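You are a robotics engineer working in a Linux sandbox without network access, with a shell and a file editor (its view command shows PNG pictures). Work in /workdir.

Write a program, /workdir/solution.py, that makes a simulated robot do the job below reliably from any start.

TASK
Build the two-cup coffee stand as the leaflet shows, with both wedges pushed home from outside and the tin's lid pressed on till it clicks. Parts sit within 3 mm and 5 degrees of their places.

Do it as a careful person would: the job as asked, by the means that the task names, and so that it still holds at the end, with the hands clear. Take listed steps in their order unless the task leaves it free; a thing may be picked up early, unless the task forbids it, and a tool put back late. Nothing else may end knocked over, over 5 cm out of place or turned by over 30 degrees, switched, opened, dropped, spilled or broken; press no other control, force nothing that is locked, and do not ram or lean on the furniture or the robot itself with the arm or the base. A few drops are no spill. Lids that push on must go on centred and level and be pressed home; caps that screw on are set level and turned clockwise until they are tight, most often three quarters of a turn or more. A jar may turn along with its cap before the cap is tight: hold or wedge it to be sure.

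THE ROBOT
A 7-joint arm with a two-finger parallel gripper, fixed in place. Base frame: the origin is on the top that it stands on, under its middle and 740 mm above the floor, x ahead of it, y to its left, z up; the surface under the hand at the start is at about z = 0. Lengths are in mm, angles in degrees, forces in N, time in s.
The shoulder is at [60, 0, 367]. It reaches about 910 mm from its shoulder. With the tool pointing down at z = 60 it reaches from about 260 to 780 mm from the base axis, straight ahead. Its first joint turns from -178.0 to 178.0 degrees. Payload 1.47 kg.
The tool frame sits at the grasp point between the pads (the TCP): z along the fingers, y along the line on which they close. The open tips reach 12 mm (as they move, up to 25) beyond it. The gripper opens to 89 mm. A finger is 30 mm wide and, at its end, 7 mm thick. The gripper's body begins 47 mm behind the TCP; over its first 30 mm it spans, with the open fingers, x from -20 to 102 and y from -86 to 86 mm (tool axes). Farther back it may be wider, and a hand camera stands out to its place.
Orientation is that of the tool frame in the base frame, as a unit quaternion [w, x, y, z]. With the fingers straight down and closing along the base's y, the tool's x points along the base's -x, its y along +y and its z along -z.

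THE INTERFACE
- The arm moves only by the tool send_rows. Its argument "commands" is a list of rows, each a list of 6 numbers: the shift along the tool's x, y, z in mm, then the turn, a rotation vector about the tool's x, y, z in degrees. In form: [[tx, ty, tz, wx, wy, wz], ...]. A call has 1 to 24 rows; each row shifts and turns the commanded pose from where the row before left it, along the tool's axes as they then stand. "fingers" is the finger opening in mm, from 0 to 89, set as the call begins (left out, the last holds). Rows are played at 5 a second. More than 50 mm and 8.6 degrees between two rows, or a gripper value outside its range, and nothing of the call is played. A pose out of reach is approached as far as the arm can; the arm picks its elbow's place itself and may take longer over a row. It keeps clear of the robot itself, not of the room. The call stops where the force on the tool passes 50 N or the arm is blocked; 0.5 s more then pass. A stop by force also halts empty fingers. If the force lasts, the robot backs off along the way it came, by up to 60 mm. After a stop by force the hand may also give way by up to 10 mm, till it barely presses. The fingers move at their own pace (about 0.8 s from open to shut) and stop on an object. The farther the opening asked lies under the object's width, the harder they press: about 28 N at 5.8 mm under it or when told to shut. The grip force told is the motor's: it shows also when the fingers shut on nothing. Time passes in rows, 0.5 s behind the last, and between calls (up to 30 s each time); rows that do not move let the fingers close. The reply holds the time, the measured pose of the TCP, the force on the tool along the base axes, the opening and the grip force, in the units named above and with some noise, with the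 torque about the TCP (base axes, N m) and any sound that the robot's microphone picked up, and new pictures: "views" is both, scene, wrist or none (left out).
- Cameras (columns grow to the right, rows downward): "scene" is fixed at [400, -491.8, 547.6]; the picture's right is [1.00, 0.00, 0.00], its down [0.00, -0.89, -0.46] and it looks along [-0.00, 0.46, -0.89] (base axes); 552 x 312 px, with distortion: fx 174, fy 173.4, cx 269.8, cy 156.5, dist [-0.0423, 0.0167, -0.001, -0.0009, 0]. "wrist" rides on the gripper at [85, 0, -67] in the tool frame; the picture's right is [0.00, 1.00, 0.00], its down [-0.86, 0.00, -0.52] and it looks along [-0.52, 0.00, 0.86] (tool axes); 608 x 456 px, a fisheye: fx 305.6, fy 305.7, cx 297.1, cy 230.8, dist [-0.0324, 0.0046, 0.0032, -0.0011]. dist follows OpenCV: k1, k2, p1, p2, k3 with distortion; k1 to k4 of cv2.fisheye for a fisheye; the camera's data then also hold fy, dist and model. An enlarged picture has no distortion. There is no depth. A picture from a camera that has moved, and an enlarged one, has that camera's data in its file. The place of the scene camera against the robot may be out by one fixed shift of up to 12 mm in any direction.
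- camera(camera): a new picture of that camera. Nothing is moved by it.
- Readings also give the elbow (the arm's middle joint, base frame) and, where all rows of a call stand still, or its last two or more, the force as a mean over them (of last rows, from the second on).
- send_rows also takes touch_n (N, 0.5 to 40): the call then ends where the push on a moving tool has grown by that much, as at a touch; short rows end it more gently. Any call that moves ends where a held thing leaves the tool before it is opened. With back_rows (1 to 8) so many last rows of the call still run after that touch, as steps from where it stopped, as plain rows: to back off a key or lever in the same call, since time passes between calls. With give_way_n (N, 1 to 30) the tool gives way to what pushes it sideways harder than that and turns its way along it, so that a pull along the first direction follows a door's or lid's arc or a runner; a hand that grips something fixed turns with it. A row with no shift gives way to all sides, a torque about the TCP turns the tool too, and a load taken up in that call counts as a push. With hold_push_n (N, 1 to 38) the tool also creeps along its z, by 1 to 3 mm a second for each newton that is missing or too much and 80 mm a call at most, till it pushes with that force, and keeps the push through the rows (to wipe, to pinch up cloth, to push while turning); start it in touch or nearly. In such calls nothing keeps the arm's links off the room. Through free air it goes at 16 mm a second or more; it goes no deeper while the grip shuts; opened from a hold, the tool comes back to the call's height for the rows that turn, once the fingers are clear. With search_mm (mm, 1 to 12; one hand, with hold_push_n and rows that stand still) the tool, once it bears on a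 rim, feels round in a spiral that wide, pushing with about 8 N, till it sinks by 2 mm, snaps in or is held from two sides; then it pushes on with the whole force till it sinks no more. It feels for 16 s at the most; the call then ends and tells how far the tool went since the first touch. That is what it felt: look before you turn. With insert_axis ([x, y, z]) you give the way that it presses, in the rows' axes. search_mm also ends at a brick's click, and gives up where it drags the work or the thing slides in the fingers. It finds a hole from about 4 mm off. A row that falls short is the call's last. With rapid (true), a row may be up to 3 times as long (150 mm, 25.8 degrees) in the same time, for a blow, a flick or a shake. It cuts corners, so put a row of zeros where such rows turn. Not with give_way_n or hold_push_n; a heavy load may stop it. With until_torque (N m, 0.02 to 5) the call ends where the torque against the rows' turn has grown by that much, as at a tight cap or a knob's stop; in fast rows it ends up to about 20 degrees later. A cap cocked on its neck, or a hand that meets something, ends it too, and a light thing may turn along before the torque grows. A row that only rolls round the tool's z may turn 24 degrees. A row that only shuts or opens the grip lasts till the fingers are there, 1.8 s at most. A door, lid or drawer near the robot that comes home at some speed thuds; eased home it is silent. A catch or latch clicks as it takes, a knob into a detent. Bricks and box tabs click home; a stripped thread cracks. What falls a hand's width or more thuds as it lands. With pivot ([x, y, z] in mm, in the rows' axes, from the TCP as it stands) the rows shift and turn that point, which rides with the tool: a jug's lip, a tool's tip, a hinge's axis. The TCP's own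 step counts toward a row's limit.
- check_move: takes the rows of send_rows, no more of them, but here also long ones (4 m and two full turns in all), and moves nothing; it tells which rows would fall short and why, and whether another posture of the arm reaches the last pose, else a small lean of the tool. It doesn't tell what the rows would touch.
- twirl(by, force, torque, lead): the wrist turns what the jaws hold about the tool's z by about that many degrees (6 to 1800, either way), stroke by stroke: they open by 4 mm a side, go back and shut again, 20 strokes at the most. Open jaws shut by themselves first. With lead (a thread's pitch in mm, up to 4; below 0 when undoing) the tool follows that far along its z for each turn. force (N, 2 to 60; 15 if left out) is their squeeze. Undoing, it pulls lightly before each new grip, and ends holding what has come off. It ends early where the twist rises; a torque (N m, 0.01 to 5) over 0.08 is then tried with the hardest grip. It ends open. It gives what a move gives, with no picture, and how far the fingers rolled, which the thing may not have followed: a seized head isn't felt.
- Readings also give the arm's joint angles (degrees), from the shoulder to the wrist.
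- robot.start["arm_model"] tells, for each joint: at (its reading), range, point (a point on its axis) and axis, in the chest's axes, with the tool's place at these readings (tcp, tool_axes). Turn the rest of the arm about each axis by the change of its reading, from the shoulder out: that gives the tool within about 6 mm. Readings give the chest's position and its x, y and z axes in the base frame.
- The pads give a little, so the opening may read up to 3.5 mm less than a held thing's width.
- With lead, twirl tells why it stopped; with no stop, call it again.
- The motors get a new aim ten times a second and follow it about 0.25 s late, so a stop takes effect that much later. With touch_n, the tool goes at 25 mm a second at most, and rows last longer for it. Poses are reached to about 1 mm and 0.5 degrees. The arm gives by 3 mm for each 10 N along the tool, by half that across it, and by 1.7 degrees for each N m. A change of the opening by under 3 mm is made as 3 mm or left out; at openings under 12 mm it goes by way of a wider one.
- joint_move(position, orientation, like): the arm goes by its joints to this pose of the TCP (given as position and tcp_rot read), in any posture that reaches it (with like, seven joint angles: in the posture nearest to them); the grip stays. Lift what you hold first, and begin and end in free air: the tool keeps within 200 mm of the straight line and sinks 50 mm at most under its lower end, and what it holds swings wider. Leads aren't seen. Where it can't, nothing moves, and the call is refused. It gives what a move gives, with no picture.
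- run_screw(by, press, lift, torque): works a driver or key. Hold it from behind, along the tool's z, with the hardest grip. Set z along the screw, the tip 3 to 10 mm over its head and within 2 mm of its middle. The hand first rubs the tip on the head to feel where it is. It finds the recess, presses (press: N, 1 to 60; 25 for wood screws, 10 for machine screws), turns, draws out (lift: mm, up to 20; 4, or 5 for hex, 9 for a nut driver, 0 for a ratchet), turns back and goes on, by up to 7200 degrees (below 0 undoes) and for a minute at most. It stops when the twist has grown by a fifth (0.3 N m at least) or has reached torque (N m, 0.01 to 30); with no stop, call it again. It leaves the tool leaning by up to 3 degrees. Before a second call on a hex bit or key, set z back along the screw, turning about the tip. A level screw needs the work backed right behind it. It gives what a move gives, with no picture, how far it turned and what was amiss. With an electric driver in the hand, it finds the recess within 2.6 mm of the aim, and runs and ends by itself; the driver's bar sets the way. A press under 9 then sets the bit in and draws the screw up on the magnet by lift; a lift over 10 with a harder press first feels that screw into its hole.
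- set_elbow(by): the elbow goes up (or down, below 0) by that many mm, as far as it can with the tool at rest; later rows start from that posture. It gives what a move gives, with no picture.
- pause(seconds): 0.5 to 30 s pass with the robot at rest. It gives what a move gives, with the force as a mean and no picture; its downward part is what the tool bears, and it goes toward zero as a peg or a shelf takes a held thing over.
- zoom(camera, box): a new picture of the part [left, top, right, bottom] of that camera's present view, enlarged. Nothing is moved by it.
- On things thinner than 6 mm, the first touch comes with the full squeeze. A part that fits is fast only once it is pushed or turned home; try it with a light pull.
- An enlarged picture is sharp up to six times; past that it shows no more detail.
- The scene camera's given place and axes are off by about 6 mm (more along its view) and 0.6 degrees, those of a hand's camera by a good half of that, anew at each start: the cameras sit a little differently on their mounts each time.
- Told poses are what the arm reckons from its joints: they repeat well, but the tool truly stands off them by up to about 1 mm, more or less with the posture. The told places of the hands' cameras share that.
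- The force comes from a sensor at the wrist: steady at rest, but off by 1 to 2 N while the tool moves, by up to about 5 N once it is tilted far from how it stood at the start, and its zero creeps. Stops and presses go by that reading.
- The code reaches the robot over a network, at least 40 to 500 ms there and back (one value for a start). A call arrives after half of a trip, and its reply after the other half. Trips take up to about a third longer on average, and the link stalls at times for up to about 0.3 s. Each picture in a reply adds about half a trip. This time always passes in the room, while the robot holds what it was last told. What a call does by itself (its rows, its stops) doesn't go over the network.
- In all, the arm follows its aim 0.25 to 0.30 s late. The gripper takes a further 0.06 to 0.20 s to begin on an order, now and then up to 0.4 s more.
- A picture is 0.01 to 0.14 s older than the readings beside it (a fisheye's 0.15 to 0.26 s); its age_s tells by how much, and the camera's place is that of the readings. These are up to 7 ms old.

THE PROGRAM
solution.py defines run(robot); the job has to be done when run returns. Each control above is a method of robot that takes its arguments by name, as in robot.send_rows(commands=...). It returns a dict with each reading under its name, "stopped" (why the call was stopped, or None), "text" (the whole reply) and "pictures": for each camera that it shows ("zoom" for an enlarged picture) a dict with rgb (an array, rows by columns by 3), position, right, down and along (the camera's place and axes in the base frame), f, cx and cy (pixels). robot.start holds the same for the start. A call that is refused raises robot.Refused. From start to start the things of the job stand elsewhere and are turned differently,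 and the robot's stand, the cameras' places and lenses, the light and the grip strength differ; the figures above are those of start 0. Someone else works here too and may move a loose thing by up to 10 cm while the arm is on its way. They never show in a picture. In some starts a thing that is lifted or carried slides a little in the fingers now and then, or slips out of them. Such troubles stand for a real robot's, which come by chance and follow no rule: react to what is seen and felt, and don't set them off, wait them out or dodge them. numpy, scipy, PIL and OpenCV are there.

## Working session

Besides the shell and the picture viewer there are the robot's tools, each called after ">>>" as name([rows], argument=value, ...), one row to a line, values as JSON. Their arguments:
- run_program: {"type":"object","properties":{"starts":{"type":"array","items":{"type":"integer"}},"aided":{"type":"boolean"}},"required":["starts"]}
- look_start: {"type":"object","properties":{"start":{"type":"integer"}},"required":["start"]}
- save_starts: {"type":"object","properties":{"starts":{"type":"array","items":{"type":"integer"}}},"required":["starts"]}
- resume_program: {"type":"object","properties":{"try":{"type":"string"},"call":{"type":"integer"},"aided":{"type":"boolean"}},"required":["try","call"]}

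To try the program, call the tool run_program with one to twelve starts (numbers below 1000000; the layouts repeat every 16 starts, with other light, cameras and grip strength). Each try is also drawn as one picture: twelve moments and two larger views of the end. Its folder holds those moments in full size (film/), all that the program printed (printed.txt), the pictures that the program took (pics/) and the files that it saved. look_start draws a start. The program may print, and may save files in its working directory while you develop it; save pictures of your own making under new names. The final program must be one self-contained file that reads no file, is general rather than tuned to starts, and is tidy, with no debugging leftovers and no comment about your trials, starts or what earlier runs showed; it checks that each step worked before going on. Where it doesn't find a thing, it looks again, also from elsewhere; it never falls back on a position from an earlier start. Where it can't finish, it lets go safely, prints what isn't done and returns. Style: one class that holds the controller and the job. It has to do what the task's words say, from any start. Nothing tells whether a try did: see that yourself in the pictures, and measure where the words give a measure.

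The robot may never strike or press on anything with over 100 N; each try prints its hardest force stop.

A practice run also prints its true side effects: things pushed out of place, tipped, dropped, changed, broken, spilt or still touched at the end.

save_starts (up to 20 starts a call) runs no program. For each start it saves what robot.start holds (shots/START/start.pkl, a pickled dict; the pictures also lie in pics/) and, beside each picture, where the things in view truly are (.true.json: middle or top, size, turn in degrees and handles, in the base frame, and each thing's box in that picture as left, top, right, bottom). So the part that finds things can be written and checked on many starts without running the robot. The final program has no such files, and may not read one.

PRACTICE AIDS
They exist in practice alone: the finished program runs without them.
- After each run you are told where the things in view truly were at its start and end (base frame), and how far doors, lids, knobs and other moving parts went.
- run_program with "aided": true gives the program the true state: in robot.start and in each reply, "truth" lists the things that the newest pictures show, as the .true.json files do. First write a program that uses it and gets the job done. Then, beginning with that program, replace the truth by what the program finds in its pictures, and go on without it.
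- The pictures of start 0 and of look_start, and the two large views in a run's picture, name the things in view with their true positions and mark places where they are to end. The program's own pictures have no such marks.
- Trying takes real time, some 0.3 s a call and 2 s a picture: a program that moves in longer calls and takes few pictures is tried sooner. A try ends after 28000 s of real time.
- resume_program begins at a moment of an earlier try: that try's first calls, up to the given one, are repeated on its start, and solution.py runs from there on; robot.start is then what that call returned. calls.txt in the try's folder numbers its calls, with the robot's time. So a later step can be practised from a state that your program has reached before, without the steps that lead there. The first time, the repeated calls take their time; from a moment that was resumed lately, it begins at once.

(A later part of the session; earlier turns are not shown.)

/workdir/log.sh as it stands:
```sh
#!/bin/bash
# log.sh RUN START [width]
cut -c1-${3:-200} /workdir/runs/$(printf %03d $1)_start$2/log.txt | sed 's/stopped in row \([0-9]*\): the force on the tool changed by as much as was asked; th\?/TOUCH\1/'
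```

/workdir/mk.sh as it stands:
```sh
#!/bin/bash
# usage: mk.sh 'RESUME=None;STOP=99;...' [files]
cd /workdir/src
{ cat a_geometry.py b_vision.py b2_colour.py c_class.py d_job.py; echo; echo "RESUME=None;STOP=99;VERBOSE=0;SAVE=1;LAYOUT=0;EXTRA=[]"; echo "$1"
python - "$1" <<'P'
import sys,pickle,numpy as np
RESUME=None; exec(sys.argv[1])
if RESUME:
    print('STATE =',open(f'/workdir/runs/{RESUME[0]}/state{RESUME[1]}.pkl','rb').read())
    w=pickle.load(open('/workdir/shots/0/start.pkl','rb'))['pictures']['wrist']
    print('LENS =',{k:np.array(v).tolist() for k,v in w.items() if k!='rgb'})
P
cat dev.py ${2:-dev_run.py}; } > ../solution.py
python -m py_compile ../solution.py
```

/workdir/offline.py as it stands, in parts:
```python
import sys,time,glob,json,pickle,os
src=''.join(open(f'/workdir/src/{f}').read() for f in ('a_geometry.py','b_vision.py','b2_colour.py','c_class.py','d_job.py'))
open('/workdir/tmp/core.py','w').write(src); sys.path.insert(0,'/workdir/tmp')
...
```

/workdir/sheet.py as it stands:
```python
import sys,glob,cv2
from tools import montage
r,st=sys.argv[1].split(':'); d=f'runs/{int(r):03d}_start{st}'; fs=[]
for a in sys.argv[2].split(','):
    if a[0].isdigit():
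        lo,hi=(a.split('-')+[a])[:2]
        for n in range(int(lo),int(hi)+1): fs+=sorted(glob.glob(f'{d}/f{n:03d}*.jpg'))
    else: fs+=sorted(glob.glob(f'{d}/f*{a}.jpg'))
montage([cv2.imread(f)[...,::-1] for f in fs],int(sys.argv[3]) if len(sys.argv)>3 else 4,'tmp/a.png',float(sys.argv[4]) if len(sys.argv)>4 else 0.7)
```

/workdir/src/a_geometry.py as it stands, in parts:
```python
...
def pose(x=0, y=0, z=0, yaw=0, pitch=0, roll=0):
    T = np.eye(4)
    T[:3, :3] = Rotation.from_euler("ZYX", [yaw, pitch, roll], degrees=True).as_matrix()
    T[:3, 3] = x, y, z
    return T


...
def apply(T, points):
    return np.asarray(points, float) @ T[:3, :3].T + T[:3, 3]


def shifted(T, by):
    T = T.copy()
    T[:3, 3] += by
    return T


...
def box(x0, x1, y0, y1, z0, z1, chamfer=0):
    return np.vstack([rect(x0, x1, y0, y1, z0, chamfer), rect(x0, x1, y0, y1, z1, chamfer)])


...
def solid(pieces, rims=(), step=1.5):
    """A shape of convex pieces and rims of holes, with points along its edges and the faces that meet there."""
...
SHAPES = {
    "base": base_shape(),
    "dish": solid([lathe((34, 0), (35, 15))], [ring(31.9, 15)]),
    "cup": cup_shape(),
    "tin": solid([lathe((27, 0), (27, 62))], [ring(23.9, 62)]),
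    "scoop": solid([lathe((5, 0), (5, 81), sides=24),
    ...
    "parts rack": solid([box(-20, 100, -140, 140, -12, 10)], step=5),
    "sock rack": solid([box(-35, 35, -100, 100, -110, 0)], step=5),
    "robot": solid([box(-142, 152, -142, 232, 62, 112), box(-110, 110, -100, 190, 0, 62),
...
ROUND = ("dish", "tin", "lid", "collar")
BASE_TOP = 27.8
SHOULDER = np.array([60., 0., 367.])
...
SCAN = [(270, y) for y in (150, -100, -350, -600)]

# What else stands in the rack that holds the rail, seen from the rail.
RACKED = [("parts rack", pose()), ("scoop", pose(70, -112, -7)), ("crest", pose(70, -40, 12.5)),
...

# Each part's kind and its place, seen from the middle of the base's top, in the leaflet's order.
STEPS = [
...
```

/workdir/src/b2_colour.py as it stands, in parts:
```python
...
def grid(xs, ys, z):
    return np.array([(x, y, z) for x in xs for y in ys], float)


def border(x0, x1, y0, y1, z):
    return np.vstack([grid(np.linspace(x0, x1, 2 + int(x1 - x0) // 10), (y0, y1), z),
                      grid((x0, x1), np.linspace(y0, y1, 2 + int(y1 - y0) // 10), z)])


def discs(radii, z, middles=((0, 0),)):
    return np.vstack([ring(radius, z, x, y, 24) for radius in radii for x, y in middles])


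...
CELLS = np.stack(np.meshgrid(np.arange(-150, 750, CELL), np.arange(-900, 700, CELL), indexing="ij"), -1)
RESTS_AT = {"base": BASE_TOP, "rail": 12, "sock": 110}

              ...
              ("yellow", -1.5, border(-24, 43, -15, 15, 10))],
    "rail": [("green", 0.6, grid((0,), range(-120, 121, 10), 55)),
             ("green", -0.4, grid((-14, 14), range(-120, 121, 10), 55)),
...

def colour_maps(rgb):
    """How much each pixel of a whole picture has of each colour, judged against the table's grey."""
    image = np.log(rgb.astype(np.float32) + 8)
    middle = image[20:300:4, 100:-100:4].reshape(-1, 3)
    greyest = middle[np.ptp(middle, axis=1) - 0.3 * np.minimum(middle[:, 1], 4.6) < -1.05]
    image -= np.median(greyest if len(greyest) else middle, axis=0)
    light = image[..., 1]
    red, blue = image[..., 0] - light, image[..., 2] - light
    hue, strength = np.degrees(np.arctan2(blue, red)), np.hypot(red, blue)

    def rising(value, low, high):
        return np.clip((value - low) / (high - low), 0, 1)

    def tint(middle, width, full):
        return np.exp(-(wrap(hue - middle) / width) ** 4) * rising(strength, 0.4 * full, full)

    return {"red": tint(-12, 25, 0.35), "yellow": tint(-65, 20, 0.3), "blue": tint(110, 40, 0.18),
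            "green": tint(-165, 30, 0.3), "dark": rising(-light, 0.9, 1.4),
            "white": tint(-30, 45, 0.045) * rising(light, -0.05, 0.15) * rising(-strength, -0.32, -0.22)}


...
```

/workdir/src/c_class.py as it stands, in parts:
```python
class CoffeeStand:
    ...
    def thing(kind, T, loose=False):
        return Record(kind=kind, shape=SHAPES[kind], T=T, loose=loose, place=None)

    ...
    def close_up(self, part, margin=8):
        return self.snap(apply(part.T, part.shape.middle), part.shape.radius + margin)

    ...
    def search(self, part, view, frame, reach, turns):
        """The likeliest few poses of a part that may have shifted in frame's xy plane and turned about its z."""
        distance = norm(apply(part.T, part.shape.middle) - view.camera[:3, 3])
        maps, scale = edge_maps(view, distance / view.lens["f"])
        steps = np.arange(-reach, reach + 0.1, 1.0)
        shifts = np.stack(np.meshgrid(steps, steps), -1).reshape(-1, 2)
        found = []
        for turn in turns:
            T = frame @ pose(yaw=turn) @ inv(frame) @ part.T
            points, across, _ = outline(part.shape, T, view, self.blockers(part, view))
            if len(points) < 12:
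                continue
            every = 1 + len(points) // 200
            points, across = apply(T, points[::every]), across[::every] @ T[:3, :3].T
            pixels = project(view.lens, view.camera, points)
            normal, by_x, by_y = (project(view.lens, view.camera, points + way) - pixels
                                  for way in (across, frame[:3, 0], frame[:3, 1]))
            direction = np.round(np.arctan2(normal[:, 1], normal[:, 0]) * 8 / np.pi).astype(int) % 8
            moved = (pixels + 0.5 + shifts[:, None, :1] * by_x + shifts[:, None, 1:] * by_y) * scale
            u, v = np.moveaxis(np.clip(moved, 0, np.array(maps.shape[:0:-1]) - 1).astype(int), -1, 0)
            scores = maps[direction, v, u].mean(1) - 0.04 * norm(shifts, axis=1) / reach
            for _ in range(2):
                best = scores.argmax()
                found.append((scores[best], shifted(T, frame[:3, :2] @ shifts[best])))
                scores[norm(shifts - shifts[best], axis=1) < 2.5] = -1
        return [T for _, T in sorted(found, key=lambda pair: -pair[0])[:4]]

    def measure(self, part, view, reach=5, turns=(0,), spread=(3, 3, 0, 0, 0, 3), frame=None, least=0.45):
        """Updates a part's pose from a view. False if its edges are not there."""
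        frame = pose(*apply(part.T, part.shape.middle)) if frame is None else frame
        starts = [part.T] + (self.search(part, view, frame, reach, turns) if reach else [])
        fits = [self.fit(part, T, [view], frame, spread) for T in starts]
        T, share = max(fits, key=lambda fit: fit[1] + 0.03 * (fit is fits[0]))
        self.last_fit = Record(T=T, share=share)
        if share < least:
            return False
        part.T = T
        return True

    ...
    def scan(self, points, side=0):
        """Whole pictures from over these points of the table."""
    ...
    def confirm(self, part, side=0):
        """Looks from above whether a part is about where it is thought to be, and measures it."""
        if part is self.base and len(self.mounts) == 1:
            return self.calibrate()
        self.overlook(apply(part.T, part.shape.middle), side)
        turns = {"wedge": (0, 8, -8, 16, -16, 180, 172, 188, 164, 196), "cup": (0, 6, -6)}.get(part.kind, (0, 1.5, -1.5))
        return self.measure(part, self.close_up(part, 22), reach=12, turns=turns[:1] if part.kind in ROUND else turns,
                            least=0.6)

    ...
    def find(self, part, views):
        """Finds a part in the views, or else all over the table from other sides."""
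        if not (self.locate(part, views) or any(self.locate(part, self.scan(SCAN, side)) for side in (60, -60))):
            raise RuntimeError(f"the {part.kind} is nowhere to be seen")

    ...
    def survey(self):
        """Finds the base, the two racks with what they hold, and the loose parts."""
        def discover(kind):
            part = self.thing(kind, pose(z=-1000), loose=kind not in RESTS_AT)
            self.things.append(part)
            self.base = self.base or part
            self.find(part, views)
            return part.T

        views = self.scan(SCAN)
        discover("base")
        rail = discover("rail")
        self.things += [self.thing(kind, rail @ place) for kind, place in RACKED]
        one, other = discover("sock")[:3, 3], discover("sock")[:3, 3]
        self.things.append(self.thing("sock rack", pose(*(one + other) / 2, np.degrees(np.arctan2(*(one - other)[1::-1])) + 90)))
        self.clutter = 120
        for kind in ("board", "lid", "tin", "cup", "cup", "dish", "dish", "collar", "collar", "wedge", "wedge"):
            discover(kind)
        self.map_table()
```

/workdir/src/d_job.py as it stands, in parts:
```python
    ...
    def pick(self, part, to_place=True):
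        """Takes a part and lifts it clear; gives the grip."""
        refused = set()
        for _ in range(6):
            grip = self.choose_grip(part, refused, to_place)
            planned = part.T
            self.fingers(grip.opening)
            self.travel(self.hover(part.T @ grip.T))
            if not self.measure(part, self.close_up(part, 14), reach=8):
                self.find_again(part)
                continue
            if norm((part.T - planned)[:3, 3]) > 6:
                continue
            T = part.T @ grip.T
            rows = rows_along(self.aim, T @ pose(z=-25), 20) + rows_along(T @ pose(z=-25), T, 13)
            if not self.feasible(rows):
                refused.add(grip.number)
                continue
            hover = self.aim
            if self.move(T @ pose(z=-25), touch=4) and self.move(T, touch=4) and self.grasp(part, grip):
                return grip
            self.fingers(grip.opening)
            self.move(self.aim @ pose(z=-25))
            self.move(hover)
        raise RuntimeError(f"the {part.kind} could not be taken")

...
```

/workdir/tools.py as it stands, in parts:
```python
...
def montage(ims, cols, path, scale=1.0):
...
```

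```bash
cd /workdir; ./log.sh 26 13 130; for s in 14 15; do ./log.sh 26 $s 130 | grep -v thing | awk '/^ v/{printf "%s %s %s %s; ", $1,$2,$3,$4; next}{print}'; done; ./log.sh 26 14 | grep "thing wedge"
```

```text
 cal [-0.59 -2.36  7.32  0.2   0.13  0.12] [ 314.93 -250.46   27.8    -0.17    0.      0.  ] 0.95 from [ 316.12 -251.92   27.8    
 v13 rail MISS 0.57 at [375.21  89.01  12.    -0.39  -0.     0.  ] d [-0.97  0.47  0.    0.   -0.    0.16] (0.3s)
 v18 rail ok 0.67 at [375.47  94.03  12.    -0.37   0.     0.  ] d [ 0.45  1.56 -0.    0.    0.   -0.36] (0.3s)
 v19 sock ok 0.99 at [ 460.37 -541.87  110.     -0.11   -0.      0.  ] d [-0.92  1.93 -0.    0.   -0.    0.04] (0.1s)
 v20 sock ok 0.77 at [ 460.   -628.44  110.   -106.78    0.     -0.  ] d [-1.14 -1.32 -0.   -0.    0.   -0.7 ] (0.1s)
 v21 board ok 0.91 at [215.82 111.11   0.    -8.31  -0.    -0.  ] d [-3.09 -0.07  0.   -0.   -0.   -0.7 ] (0.4s)
 v22 lid ok 0.98 at [ 171.46 -292.87    0.     -2.2     0.      0.  ] d [-1.15  0.95  0.    0.    0.    0.06] (0.1s)
 v23 tin ok 0.96 at [ 188.86 -386.63    0.      0.26    0.      0.  ] d [-0.79 -1.21  0.    0.    0.    0.05] (0.1s)
 v24 cup ok 0.91 at [ 233.47 -476.26    0.    -10.93   -0.      0.  ] d [-0.44 -0.34  0.    0.   -0.   -0.8 ] (0.1s)
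 v25 cup ok 0.89 at [ 116.96 -497.95    0.    -21.26   -0.      0.  ] d [-1.17  0.45  0.    0.   -0.    0.51] (0.1s)
 v26 dish ok 0.94 at [ 319.91 -499.23    0.      3.92    0.     -0.  ] d [-4.77 -1.18  0.   -0.    0.    0.12] (0.1s)
 v27 dish ok 0.97 at [ 290.02 -590.84    0.      0.52   -0.     -0.  ] d [-3.6  -1.69  0.   -0.   -0.    0.04] (0.1s)
 v28 collar ok 0.98 at [ 204.55 -706.85    0.      2.66   -0.     -0.  ] d [-2.25 -2.11  0.   -0.   -0.    0.01] (0.1s)
 v29 collar ok 1.00 at [ 109.21 -637.48   -0.      4.9     0.     -0.  ] d [-6.79 -0.42 -0.   -0.    0.   -0.02] (0.1s)
 v30 wedge ok 0.98 at [ 146.37 -225.4    -0.     92.88   -0.      0.  ] d [-1.03  0.68 -0.    0.   -0.    4.58] (0.2s)
 v31 wedge ok 0.93 at [ 175.6  -125.49   -0.    -82.95   -0.     -0.  ] d [ 0.37 -0.38 -0.   -0.   -0.   -2.24] (0.2s)
  thing base [ 314.9 -250.5   15.3   -0.2]
  thing rail [375.5  94.   36.   -0.4]
  thing parts rack [415.5  93.8  11.   -0.4]
  thing scoop [447.9 -18.4  62.3  -0.4]
  thing crest [445.2  53.6  42.   -0.4]
  thing upright [440.7 128.6 116.   -0.4]
  thing upright [441.1 193.6 116.   -0.4]
  thing sock [ 433.9 -541.8  117.5   -0.1]
  thing sock [ 467.6 -603.1  117.5 -106.8]
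  thing sock rack [ 460.2 -585.2   55.   179.8]
  thing board [215.8 111.1   7.   -8.3]
  thing lid [ 171.5 -292.9   14.    -2.2]
  thing tin [ 188.9 -386.6   31.     0.3]
  thing cup [ 223.2 -474.3   29.   -10.9]
  thing cup [ 107.2 -494.2   29.   -21.3]
  thing dish [ 319.9 -499.2    7.5    3.9]
  thing dish [ 290.  -590.8    7.5    0.5]
  thing collar [ 204.6 -706.9   10.5    2.7]
  thing collar [ 109.2 -637.5   10.5    4.9]
  thing wedge [ 145.9 -215.2   11.9   92.9]
  thing wedge [ 176.9 -135.6   11.9  -82.9]
== end: call 93 t 135.2 cpu 40
 cal [ 0.07 -0.72 -0.27 -0.13 -0.17  0.12] [ 314.95 -249.92   27.8    -0.44    0.      0.  ] 0.93 from [ 316.74 -251.38   27.8    
v13 rail ok 0.69; v14 sock ok 0.99; v15 sock ok 0.82; v16 board ok 0.83; v17 lid ok 0.94; v18 tin ok 0.94; v19 cup ok 0.95; v20 cup ok 0.96; v21 dish ok 0.95; v22 dish ok 0.93; v23 collar ok 0.99; v24 collar ok 0.97; v25 wedge ok 0.97; v26 wedge ok 0.94; == end: call 72 t 121.2 cpu 36
 cal [ 4.71 -0.26  5.29 -0.61 -0.19  0.2 ] [ 315.07 -250.41   27.8    -0.07    0.      0.  ] 0.88 from [ 322.99 -252.02   27.8    
v13 rail ok 0.70; v14 sock ok 0.94; v15 sock ok 0.68; v16 board ok 0.94; v17 lid ok 0.93; v18 tin ok 0.99; v19 cup ok 0.87; v20 cup ok 0.91; v21 dish ok 0.94; v22 dish ok 0.98; v23 collar ok 1.00; v24 collar ok 0.96; v25 wedge ok 0.92; v26 wedge ok 0.92; == end: call 71 t 115.0 cpu 36
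  thing wedge [ 198.7 -164.7   11.9   60. ]
  thing wedge [ 156.6 -159.3   11.9  -91.4]
```

```bash
cd /workdir && python - <<'P'
import glob,cv2
from tools import *
fs=[f for s in (13,14,15) for k in ('rail','sock') for f in sorted(glob.glob(f'runs/026_start{s}/f*{k}.jpg'))]+['runs/026_start13/f025cup.jpg','runs/026_start14/f016board.jpg']
montage([cv2.imread(f)[...,::-1] for f in fs],4,'tmp/a.png',0.75)
P
```

```text
(no output)
```

View /workdir/tmp/a.png

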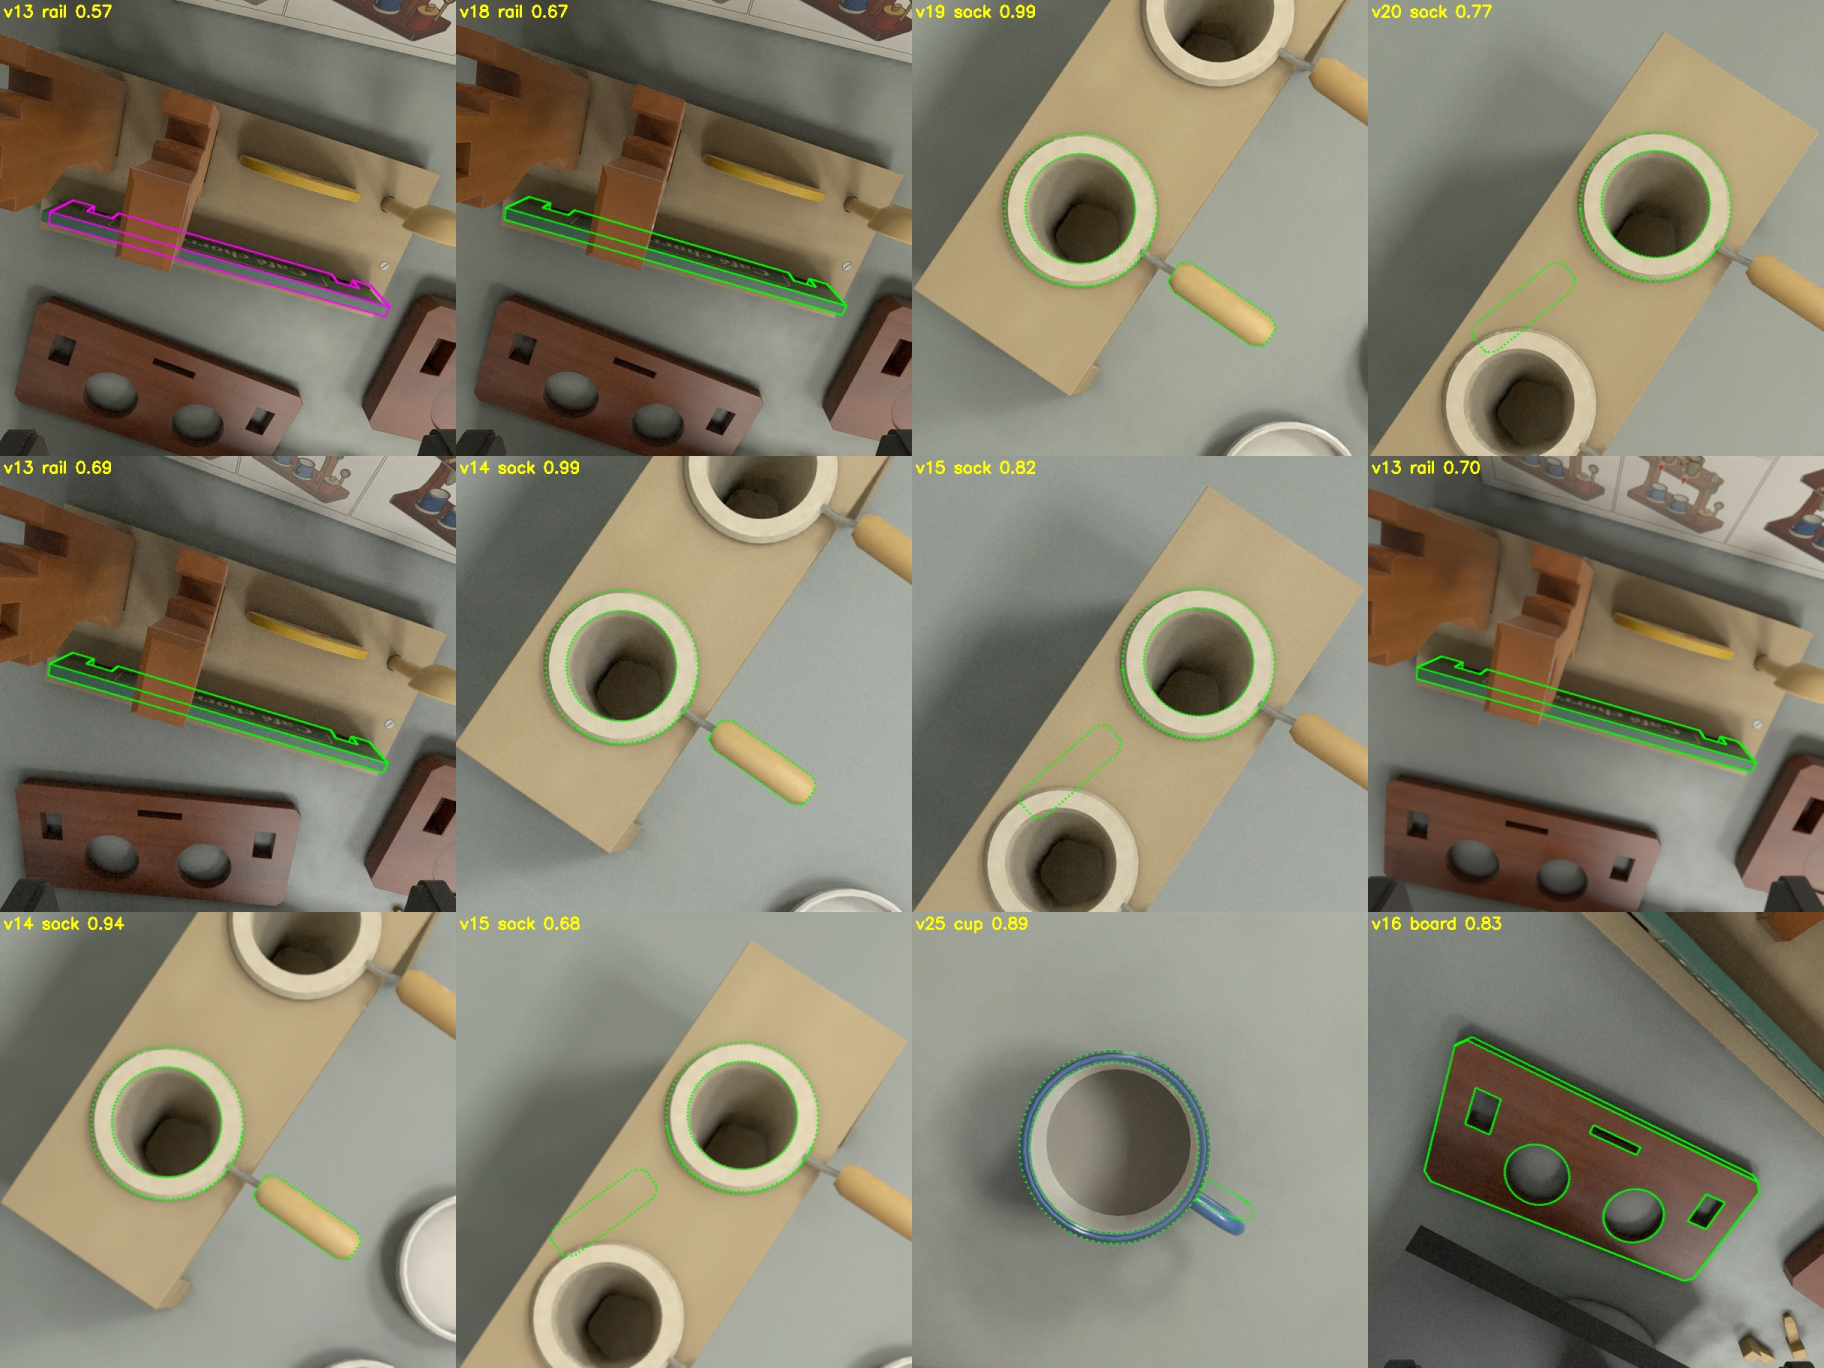

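```bash
cd /workdir && cat > ed.py <<'E'
def sub(path, old, new, count=1):
    path='/workdir/src/'+path
    s=open(path).read(); assert s.count(old)>=1, (path, old); open(path,'w').write(s.replace(old,new) if count==0 else s.replace(old,new,count))
def cut(path, start, end, new):
    path='/workdir/src/'+path
    s=open(path).read(); i=s.index(start); j=s.index(end,i) if end else len(s); open(path,'w').write(s[:i]+new+s[j:])
A,B,B2,C,D='a_geometry.py','b_vision.py','b2_colour.py','c_class.py','d_job.py'
E
python - <<'P'
from ed import *
cut(A,'# What else stands in the rack','# Each part\'s kind','''# The racks and what they hold, seen from the rack.
RACKS = {
    "full parts rack": [("parts rack", pose()), ("rail", pose()), ("scoop", pose(70, -112, -7)),
                        ("crest", pose(70, -40, 12.5)), ("upright", pose(65, 35, 10.5)), ("upright", pose(65, 100, 10.5))],
    "full sock rack": [("sock rack", pose()), ("sock", pose(y=-43)), ("sock", pose(y=43))],
}
SHAPES.update({rack: solid([apply(T, piece) for kind, T in held for piece in SHAPES[kind].pieces])
               for rack, held in RACKS.items()})

''')
sub(A,'''solid([box(-35, 35, -100, 100, -110, 0)], step=5)''','''solid([box(-35, 35, -100, 100, -10, 0), box(-35, 35, -100, -90, -110, -10),
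                        box(-35, 35, 90, 100, -110, -10)], step=5)''')
sub(B2,'RESTS_AT = {"base": BASE_TOP, "rail": 12, "sock": 110}','RESTS_AT = {"base": BASE_TOP, "full parts rack": 12, "full sock rack": 110}\nSOCK_HOLES = ((0, -43), (0, 43))')
cut(B2,'    "rail": [','\n\ndef colour_maps','''    "full parts rack": [("green", 0.6, grid((0,), range(-120, 121, 10), 55)),
                        ("green", -0.4, grid((-14, 14), range(-120, 121, 10), 55)),
                        ("green", -0.3, grid((0,), (-140, -134, 134, 140), 55)),
                        ("yellow", 0.3, grid((70,), range(-70, -9, 10), 55)), ("yellow", 0.2, border(15, 95, -135, -5, 21))],
    "full sock rack": [("white", 0.6, discs((23,), 114, SOCK_HOLES)), ("white", -0.6, discs((8, 34), 114, SOCK_HOLES)),
                       ("yellow", 0.3, border(-30, 30, -95, 95, 110)),
                       ("yellow", 0.2, grid(range(-75, -44, 6), (-43, 43), 119))],
}
''')
cut(C,'        def discover(kind):','        self.clutter = 120','''        def discover(kind):
            part = self.thing(kind, pose(z=-1000), loose=kind not in RESTS_AT)
            self.things.append(part)
            self.base = self.base or part
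            self.find(part, views)

        views = self.scan(SCAN)
        discover("base")
        for name, held in RACKS.items():
            discover(name)
            rack = self.things.pop()
            self.things += [self.thing(kind, rack.T @ place) for kind, place in held]
''')
sub(C,'''            for _ in range(2):
                best = scores.argmax()
                found.append((scores[best], shifted(T, frame[:3, :2] @ shifts[best])))''','''            for rank in range(2):
                best = scores.argmax()
                found.append((scores[best] - 0.03 * rank, shifted(T, frame[:3, :2] @ shifts[best])))''')
sub(C,'key=lambda pair: -pair[0])[:4]]','key=lambda pair: -pair[0])[:3 + len(turns)]]')
sub(C,'''        turns = {"wedge": (0, 8, -8, 16, -16, 180, 172, 188, 164, 196), "cup": (0, 6, -6)}.get(part.kind, (0, 1.5, -1.5))
        return self.measure(part, self.close_up(part, 22), reach=12, turns=turns[:1] if part.kind in ROUND else turns,
                            least=0.6)''','''        turns = np.array(TURNS.get(part.kind, (0, 1.5, -1.5)))
        turns = np.r_[turns, turns + 180] if part.kind == "wedge" else turns
        return self.measure(part, self.close_up(part, 22), reach=12, turns=turns, least=0.55)''')
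sub(C,'fit[1] + 0.03 * (fit is fits[0])','fit[1] + 0.02 * (fit is fits[0])')
sub(A,'BASE_TOP = 27.8','''TURNS = {**dict.fromkeys(ROUND, (0,)), **dict.fromkeys(("cup", "sock"), (0, 4, -4, 8, -8)), "wedge": (0, 8, -8, 16, -16)}
BASE_TOP = 27.8''')
sub(D,'self.close_up(part, 14), reach=8)','self.close_up(part, 14), reach=8, turns=TURNS.get(part.kind, (0,)))')
P
./mk.sh 'STOP=99'
```

```text
(no output)
```

>>> run_program(starts=[1,2,3])

```text
start 1: the program ran to its end; ended at 147 s after 93 calls; force stops 0; side effects: none; picture: runs/027_start1/film.png
truly, at the start (base frame, mm): drip dish middle [321.0, -502.0, 8.0], turned -84.0 degrees; enamel cup middle [95.0, -457.0, 29.0], turned -95.0 degrees; stand upright middle [440.0, 195.0, 116.0], turned -90.0 degrees; locking wedge middle [150.0, -154.0, 12.0], turned -82.0 degrees; brass collar middle [113.0, -679.0, 11.0], turned -62.0 degrees; flannel coffee sock middle [433.0, -542.0, 72.0], turned -90.0 degrees; drip dish middle [324.0, -641.0, 8.0], turned -82.0 degrees; enamel cup middle [222.0, -508.0, 29.0], turned -97.0 degrees; stand upright middle [440.0, 130.0, 116.0], turned -90.0 degrees; locking wedge middle [196.0, -317.0, 12.0], turned 74.0 degrees; brass collar middle [225.0, -610.0, 11.0], turned -79.0 degrees; flannel coffee sock middle [433.0, -628.0, 72.0], turned -90.0 degrees; name rail middle [375.0, 95.0, 36.0], turned -90.0 degrees; stand top board middle [200.0, 83.0, 7.0], turned -81.0 degrees; painted crest middle [445.0, 55.0, 42.0], turned -90.0 degrees; wooden coffee scoop middle [448.0, -17.0, 62.0], turned -90.0 degrees
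truly, at the end (base frame, mm): drip dish middle [321.0, -502.0, 8.0], turned -84.0 degrees; enamel cup middle [95.0, -457.0, 29.0], turned -95.0 degrees; stand upright middle [440.0, 195.0, 116.0], turned -90.0 degrees; brass collar middle [113.0, -679.0, 11.0], turned -62.0 degrees; flannel coffee sock middle [433.0, -542.0, 72.0], turned -90.0 degrees; drip dish middle [324.0, -641.0, 8.0], turned -82.0 degrees; enamel cup middle [222.0, -508.0, 29.0], turned -97.0 degrees; stand upright middle [440.0, 130.0, 116.0], turned -90.0 degrees; locking wedge middle [196.0, -317.0, 12.0], turned 74.0 degrees; brass collar middle [225.0, -610.0, 11.0], turned -79.0 degrees; flannel coffee sock middle [433.0, -628.0, 72.0], turned -90.0 degrees; name rail middle [375.0, 95.0, 36.0], turned -90.0 degrees; stand top board middle [200.0, 83.0, 7.0], turned -81.0 degrees; painted crest middle [445.0, 55.0, 42.0], turned -90.0 degrees; wooden coffee scoop middle [448.0, -17.0, 62.0], turned -90.0 degrees; small coffee tin middle [131.0, -378.0, 31.0], turned -93.0 degrees
FAILED at None 93 RuntimeError('the full sock rack is nowhere to be seen')

start 2: the program ran to its end; ended at 1165 s after 731 calls; force stops 0; side effects: none; picture: runs/027_start2/film.png
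truly, at the start (base frame, mm): drip dish middle [293.0, -504.0, 8.0], turned -81.0 degrees; enamel cup middle [82.0, -439.0, 29.0], turned -86.0 degrees; stand upright middle [440.0, 195.0, 116.0], turned -90.0 degrees; locking wedge middle [88.0, -182.0, 12.0], turned -57.0 degrees; brass collar middle [157.0, -723.0, 11.0], turned -81.0 degrees; flannel coffee sock middle [433.0, -542.0, 72.0], turned -90.0 degrees; drip dish middle [300.0, -629.0, 8.0], turned -81.0 degrees; enamel cup middle [141.0, -593.0, 29.0], turned -113.0 degrees; stand upright middle [440.0, 130.0, 116.0], turned -90.0 degrees; locking wedge middle [200.0, -306.0, 12.0], turned 86.0 degrees; brass collar middle [270.0, -722.0, 11.0], turned -87.0 degrees; flannel coffee sock middle [433.0, -628.0, 72.0], turned -90.0 degrees; name rail middle [375.0, 95.0, 36.0], turned -90.0 degrees; stand top board middle [206.0, 70.0, 7.0], turned -92.0 degrees; painted crest middle [445.0, 55.0, 42.0], turned -90.0 degrees; wooden coffee scoop middle [448.0, -17.0, 62.0], turned -90.0 degrees
truly, at the end (base frame, mm): drip dish middle [297.0, -170.0, 32.0], turned -79.0 degrees; enamel cup middle [285.0, -169.0, 57.0], turned -90.0 degrees; stand upright middle [337.0, -115.0, 120.0], turned -90.0 degrees; locking wedge middle [328.0, -315.0, 215.0], turned 90.0 degrees; brass collar middle [202.0, -610.0, 11.0], turned -81.0 degrees; flannel coffee sock middle [433.0, -542.0, 72.0], turned -90.0 degrees; drip dish middle [297.0, -259.0, 32.0], turned -58.0 degrees; enamel cup middle [285.0, -259.0, 57.0], turned -90.0 degrees; stand upright middle [337.0, -316.0, 120.0], turned -90.0 degrees; locking wedge middle [328.0, -116.0, 215.0], turned -90.0 degrees; brass collar middle [298.0, -170.0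, 201.0], turned -55.0 degrees; flannel coffee sock middle [434.0, -628.0, 72.0], turned -89.0 degrees; name rail middle [353.0, -215.0, 164.0], turned -90.0 degrees; stand top board middle [313.0, -215.0, 195.0], turned -90.0 degrees; painted crest middle [351.0, -215.0, 220.0], turned -90.0 degrees; wooden coffee scoop middle [357.0, -376.0, 66.0], turned -91.0 degrees
FAILED at 16 731 RuntimeError('the collar slipped out of the fingers')

start 3: the program ran to its end; ended at 1087 s after 760 calls; force stops 0; side effects: none; picture: runs/027_start3/film.png
truly, at the start (base frame, mm): drip dish middle [300.0, -479.0, 8.0], turned -98.0 degrees; enamel cup middle [88.0, -462.0, 29.0], turned -67.0 degrees; stand upright middle [440.0, 195.0, 116.0], turned -90.0 degrees; locking wedge middle [123.0, -173.0, 12.0], turned -68.0 degrees; brass collar middle [233.0, -695.0, 11.0], turned -86.0 degrees; flannel coffee sock middle [433.0, -542.0, 72.0], turned -90.0 degrees; drip dish middle [251.0, -589.0, 8.0], turned -106.0 degrees; enamel cup middle [121.0, -567.0, 29.0], turned -98.0 degrees; stand upright middle [440.0, 130.0, 116.0], turned -90.0 degrees; locking wedge middle [186.0, -195.0, 12.0], turned 61.0 degrees; brass collar middle [375.0, -719.0, 11.0], turned -104.0 degrees; flannel coffee sock middle [433.0, -628.0, 72.0], turned -90.0 degrees; name rail middle [375.0, 95.0, 36.0], turned -90.0 degrees; stand top board middle [234.0, 112.0, 7.0], turned -105.0 degrees; painted crest middle [445.0, 55.0, 42.0], turned -90.0 degrees; wooden coffee scoop middle [448.0, -17.0, 62.0], turned -90.0 degrees
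truly, at the end (base frame, mm): drip dish middle [298.0, -170.0, 32.0], turned -69.0 degrees; enamel cup middle [286.0, -170.0, 57.0], turned -89.0 degrees; stand upright middle [337.0, -115.0, 120.0], turned -90.0 degrees; locking wedge middle [328.0, -314.0, 215.0], turned 90.0 degrees; brass collar middle [298.0, -171.0, 200.0], turned 61.0 degrees; flannel coffee sock middle [272.0, -172.0, 173.0], turned -87.0 degrees; drip dish middle [297.0, -260.0, 32.0], turned -77.0 degrees; enamel cup middle [286.0, -259.0, 57.0], turned -93.0 degrees; stand upright middle [337.0, -315.0, 120.0], turned -90.0 degrees; locking wedge middle [328.0, -108.0, 216.0], turned -90.0 degrees; brass collar middle [299.0, -260.0, 200.0], turned -75.0 degrees; flannel coffee sock middle [270.0, -261.0, 173.0], turned -90.0 degrees; name rail middle [353.0, -215.0, 164.0], turned -90.0 degrees; stand top board middle [313.0, -216.0, 195.0], turned -90.0 degrees; painted crest middle [352.0, -216.0, 220.0], turned -90.0 degrees; wooden coffee scoop middle [357.0, -377.0, 66.0], turned -90.0 degrees
```

```bash
cd /workdir; ./log.sh 27 1 130 | head -12; echo; ./log.sh 27 2 170 | awk '/^== 15/{p=1} p' | head -40; echo; ./log.sh 27 3 170 | awk '/^== 12/{p=1} /^== 14/{p=0} p'
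```

```text
 cal [-0.44 -0.08  1.07 -0.37 -0.5  -0.12] [ 315.82 -249.97   27.8     0.02    0.      0.  ] 0.86 from [ 316.92 -257.51   27.8    
 v13 full parts rack ok 0.99 at [375.75  95.45  12.     0.05   0.    -0.  ] d [-0.74  5.78  0.   -0.    0.    0.56] (1.5s)
 v14 full sock rack MISS 0.52 at [ 461.61 -585.09  110.      0.19    0.     -0.  ] d [-0.92  0.17  0.   -0.    0.    0.23] (0.6s)
 v15 full sock rack MISS 0.21 at [ 461.61 -498.61  110.      0.71   -0.     -0.  ] d [ 1.53  1.34  0.   -0.   -0.   -2.33] (0.6s)
 v16 full sock rack MISS 0.24 at [ 461.45 -670.43  110.      0.54    0.     -0.  ] d [-1.17  0.96 -0.   -0.    0.    0.37] (0.6s)
   REFUSED joint_move it found no way there; nothing moved [ 272. -132.  320.] [-32. -46.  -0. 156.   0.  71.  53.]
   REFUSED joint_move it found no way there; nothing moved [ 272. -132.  320.] [-32. -46.  -0. 156.   0.  71.  53.]
 v25 full sock rack MISS 0.55 at [ 461.53 -584.48  110.      0.69   -0.     -0.  ] d [-0.96  1.21  0.   -0.   -0.    0.61] (0.6s)
Traceback (most recent call last):
  File "solution.py", line 1374, in run
    try: d.build()
         ~~~~~~~^^

== 15 collar: call 642 t 1023.9 cpu 60
 grip collar #34 lean -15 yaw 73 spin None room 25.0
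 v126 collar ok 1.00 at [ 268.76 -721.97    0.     -2.27   -0.      0.  ] d [ 0.07 -0.64  0.    0.   -0.   -0.  ] (0.1s)
 v127 collar ok 1.00 at [ 268.65 -721.8     0.     -2.26   -0.      0.  ] d [-0.12  0.17  0.    0.   -0.    0.01] (0.0s)
 spot [ 200.   -600.      0.     -2.26    0.      0.  ] 0.0
 v128 held collar ok 0.99 at [ 205.98 -579.     82.9    -2.35    0.05    0.24] d [ 0.46 -0.19 -0.4  -0.05  0.    0.3 ] (0.2s)
 grip collar #4 lean 0 yaw 58 spin 30 room 25.0
 v129 collar ok 1.00 at [ 200.47 -599.54    0.     -2.37   -0.      0.  ] d [ 0.12  0.49  0.    0.   -0.    0.02] (0.1s)
 v130 collar ok 1.00 at [ 200.68 -599.67    0.     -2.38   -0.      0.  ] d [ 0.22 -0.12  0.    0.   -0.   -0.  ] (0.0s)
 v131 held collar ok 1.00 at [ 297.77 -170.39  248.72   29.59    0.01    0.15] d [ 0.1  -0.22 -0.29 -0.07 -0.    0.03] (0.3s)
 v132 board ok 0.97 at [ 311.46 -215.7   187.99   -0.61    0.15    0.18] d [-0.2  -0.72  0.    0.   -0.   -0.02] (0.0s)
 v133 held collar ok 1.00 at [ 297.79 -170.53  217.84   29.59    0.11    0.3 ] d [ 0.27 -0.52  0.01  0.01  0.    0.09] (0.3s)
   #688 t1094.6 send_ {'touch_n': 4} p[297.6, -170.5, 225.4] F[-0.3, -0.3, 0.7] w59.7/27.9 q[-36, -27, 0, 160, 0, 46, 55] stopped in row 10: the force on the tool changed
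  before press [-0.97 -0.1  -0.26 30.07 -0.03  0.22] (15,) {}
   #689 t1096.7 send_ {'touch_n': 15} p[297.6, -171.3, 224.5] F[0.5, -0.2, -0.4] w59.7/27.7 q[-36, -27, 0, 160, 0, 46, 54] stopped in row 7: the force on the tool changed
  after press [-1.06 -0.9  -1.16 30.07  0.11  0.3 ]
 v134 collar ok 1.00 at [ 297.22 -170.51  190.5    29.39    0.05    0.27] d [ 0.69 -0.35  0.33  0.04  0.01  0.  ] (0.1s)
== 16 collar: call 695 t 1104.7 cpu 63
 grip collar #32 lean -15 yaw 54 spin None room 25.0
 v135 collar ok 1.00 at [ 156.01 -723.17    0.     -6.06   -0.      0.  ] d [ 0.17 -0.26  0.    0.   -0.   -0.01] (0.1s)
 v136 collar ok 0.99 at [ 155.89 -723.11    0.     -6.04   -0.      0.  ] d [-0.12  0.04 -0.    0.    0.    0.01] (0.0s)
 spot [ 160.   -600.      0.     -6.04    0.      0.  ] 0.0
 v137 held collar ok 1.00 at [ 171.76 -582.32   83.03   -5.96    0.1     0.18] d [ 0.43 -0.84 -0.06 -0.   -0.    0.15] (0.2s)
   #714 t1139.6 send_ {'touch_n': 3} p[162.6, -596.3, 33.3] F[0.5, 0.0, 0.9] w58.0/27.8 q[-74, 48, -5, 102, -22, 21, 68] stopped in row 5: the force on the tool changed b
 grip collar #4 lean 0 yaw 54 spin 60 room 25.0
 v138 collar ok 0.99 at [ 159.67 -600.52    0.     -5.86   -0.      0.  ] d [ 0.14 -0.29  0.    0.   -0.    0.1 ] (0.1s)
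 v139 collar ok 1.00 at [ 159.22 -600.16    0.     -5.86   -0.      0.  ] d [-0.48  0.32  0.    0.   -0.   -0.  ] (0.0s)
   #731 t1165.3 send_ {} p[159.8, -600.0, 319.7] F[0.3, -0.1, 0.1] w0.0/10.9 q[-79, 28, -2, 81, 1, 72, 45] stopped in row 7: the held thing left the tool; the commanded p
Traceback (most recent call last):
  File "solution.py", line 1374, in run
    try: d.build()
         ~~~~~~~^^
  File "solution.py", line 1363, in build
    else: self.install(kind, place)
          ~~~~~~~~~~~~^^^^^^^^^^^^^
  File "solution.py", line 1233, in install
    (self.put_wedge if kind == "wedge" else self.put)(part, grip)
    ~~~~~~~~~~~~~~~~~~~~~~~~~~~~~~~~~~~~~~~~~~~~~~~~~^^^^^^^^^^^^
  File "solution.py", line 1137, in put
    self.travel(raised(seat, fit.depth + 45) @ inv(self.held.T))

== 12 wedge: call 464 t 656.3 cpu 53
 grip wedge #1 lean 0 yaw -29 spin 0 room 25.0
 v98 wedge ok 0.93 at [ 219.13 -500.45   -0.     61.41    0.     -0.  ] d [-0.75  0.64 -0.   -0.    0.   -0.07] (0.3s)
 v99 wedge ok 0.95 at [ 218.77 -499.11   -0.     61.65    0.     -0.  ] d [ 1.    0.96 -0.    0.    0.    0.24] (0.0s)
 v100 held wedge ok 0.98 at [327.6  -61.01 253.54 -90.15  -0.12  -1.25] d [ 0.3  -0.25 -0.12 -0.01 -0.06  1.22] (0.1s)
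 v101 upright ok 0.86 at [ 336.86 -113.98   27.22    0.31    0.46    0.15] d [ 0.34  0.99  0.   -0.    0.    0.  ] (0.0s)
 v102 held wedge ok 0.99 at [327.43 -60.67 214.49 -90.1   -0.17   0.24] d [-0.83  0.78  0.1   0.06 -0.04 -0.35] (0.1s)
 v103 wedge ok 0.99 at [328.1  -76.15 202.74 -90.08  -0.17  -0.28] d [-5.32 -0.85 -0.15  0.18 -0.31 -0.39] (0.1s)
 v104 wedge ok 0.90 at [327.5  -98.64 202.95 -88.49   0.41  -0.3 ] d [-6.84 -1.58  0.1   0.15  0.26  1.2 ] (0.1s)
== 13 wedge: call 509 t 725.4 cpu 54
 grip wedge #0 lean 0 yaw -38 spin 0 room 25.0
 v105 wedge ok 0.93 at [ 281.22 -558.34   -0.   -128.73    0.      0.  ] d [-2.43 -0.98 -0.    0.    0.   -0.43] (0.2s)
 v106 wedge ok 0.91 at [ 281.46 -558.02   -0.   -128.56    0.      0.  ] d [-0.4  -0.02 -0.    0.    0.    0.16] (0.0s)
 v107 held wedge ok 0.96 at [ 326.03 -370.49  252.14   89.57   -0.17   -0.2 ] d [-1.39  1.58  0.09  0.02  0.06 -0.13] (0.1s)
 v108 upright ok 0.91 at [ 336.84 -315.23   27.2    -0.45    0.4     0.18] d [ 0.32 -1.08  0.01 -0.    0.    0.  ] (0.0s)
 v109 held wedge ok 0.96 at [ 326.79 -370.08  215.36   89.51   -0.16   -0.18] d [-0.14 -0.32  0.01 -0.01  0.06  0.03] (0.1s)
 v110 wedge ok 1.00 at [ 327.09 -353.41  202.79   89.09   -0.03    0.91] d [-4.71  1.57  0.15  0.51  0.14 -0.45] (0.1s)
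 v111 wedge ok 1.00 at [ 328.07 -324.24  202.11   89.59   -0.16    0.22] d [ 0.46  0.81 -0.62 -0.18  0.01  0.05] (0.1s)
```

View /workdir/runs/027_start3/film.png

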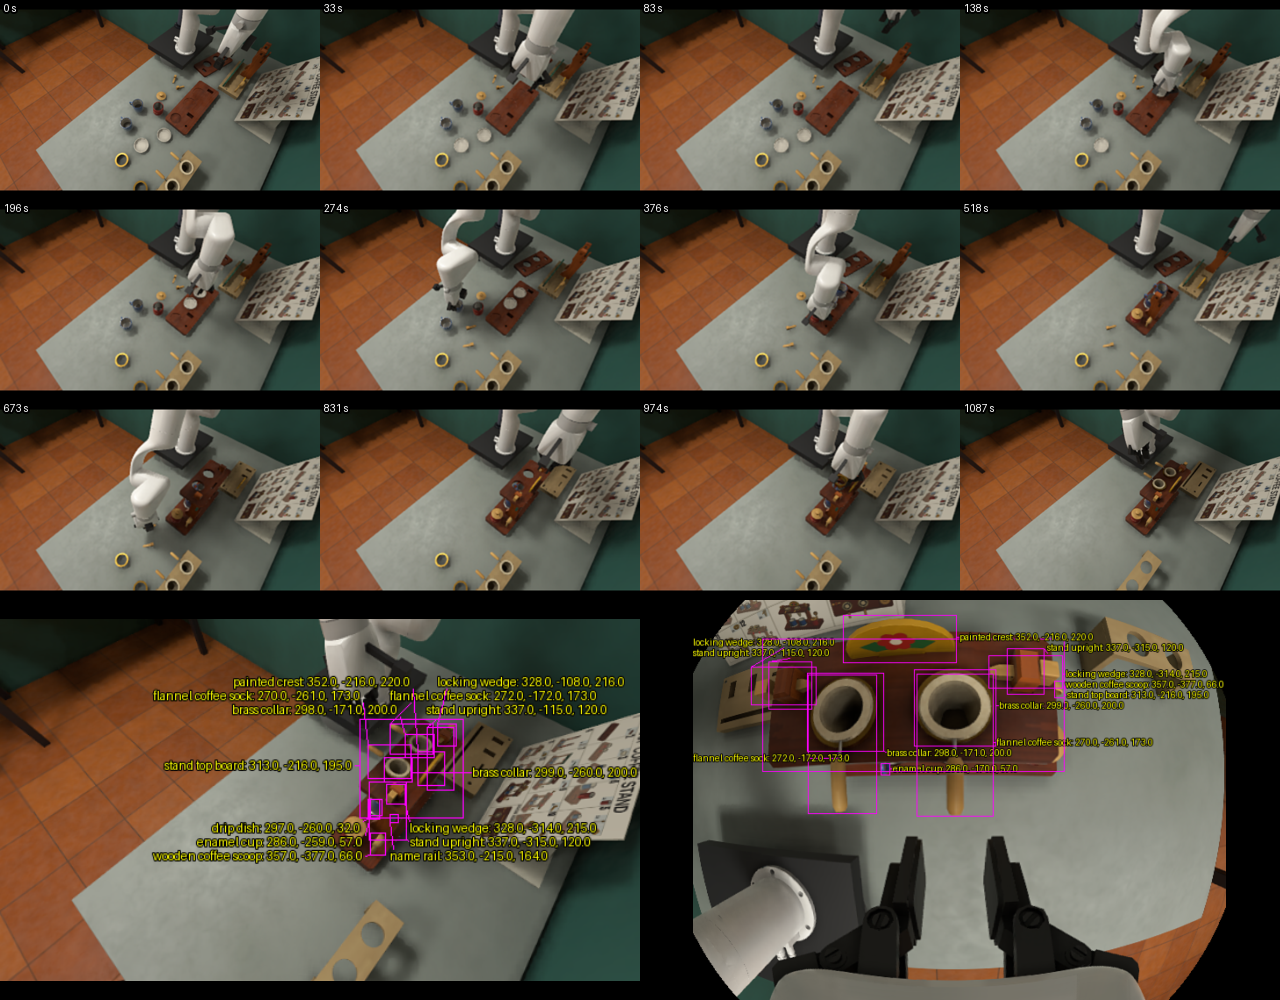

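```bash
cd /workdir && tail -5 runs/027_start2/calls.txt | cut -c1-600; ls runs/027_start2 | grep -v '^[vf][0-9]' | head -40 | tr '\n' ' '; python sheet.py 27:1 13,14,25 3 1.0
```

```text
726 1157.7 s zoom
727 1160.2 s send_rows
728 1161.5 s send_rows
729 1163.1 s send_rows
730 1165.3 s send_rows
calls.txt film film.png log.txt pics printed.txt solution.py state102.pkl state178.pkl state225.pkl state256.pkl state287.pkl state318.pkl state349.pkl state379.pkl state409.pkl state441.pkl state470.pkl state514.pkl state568.pkl state612.pkl state642.pkl state695.pkl state72.pkl 
```

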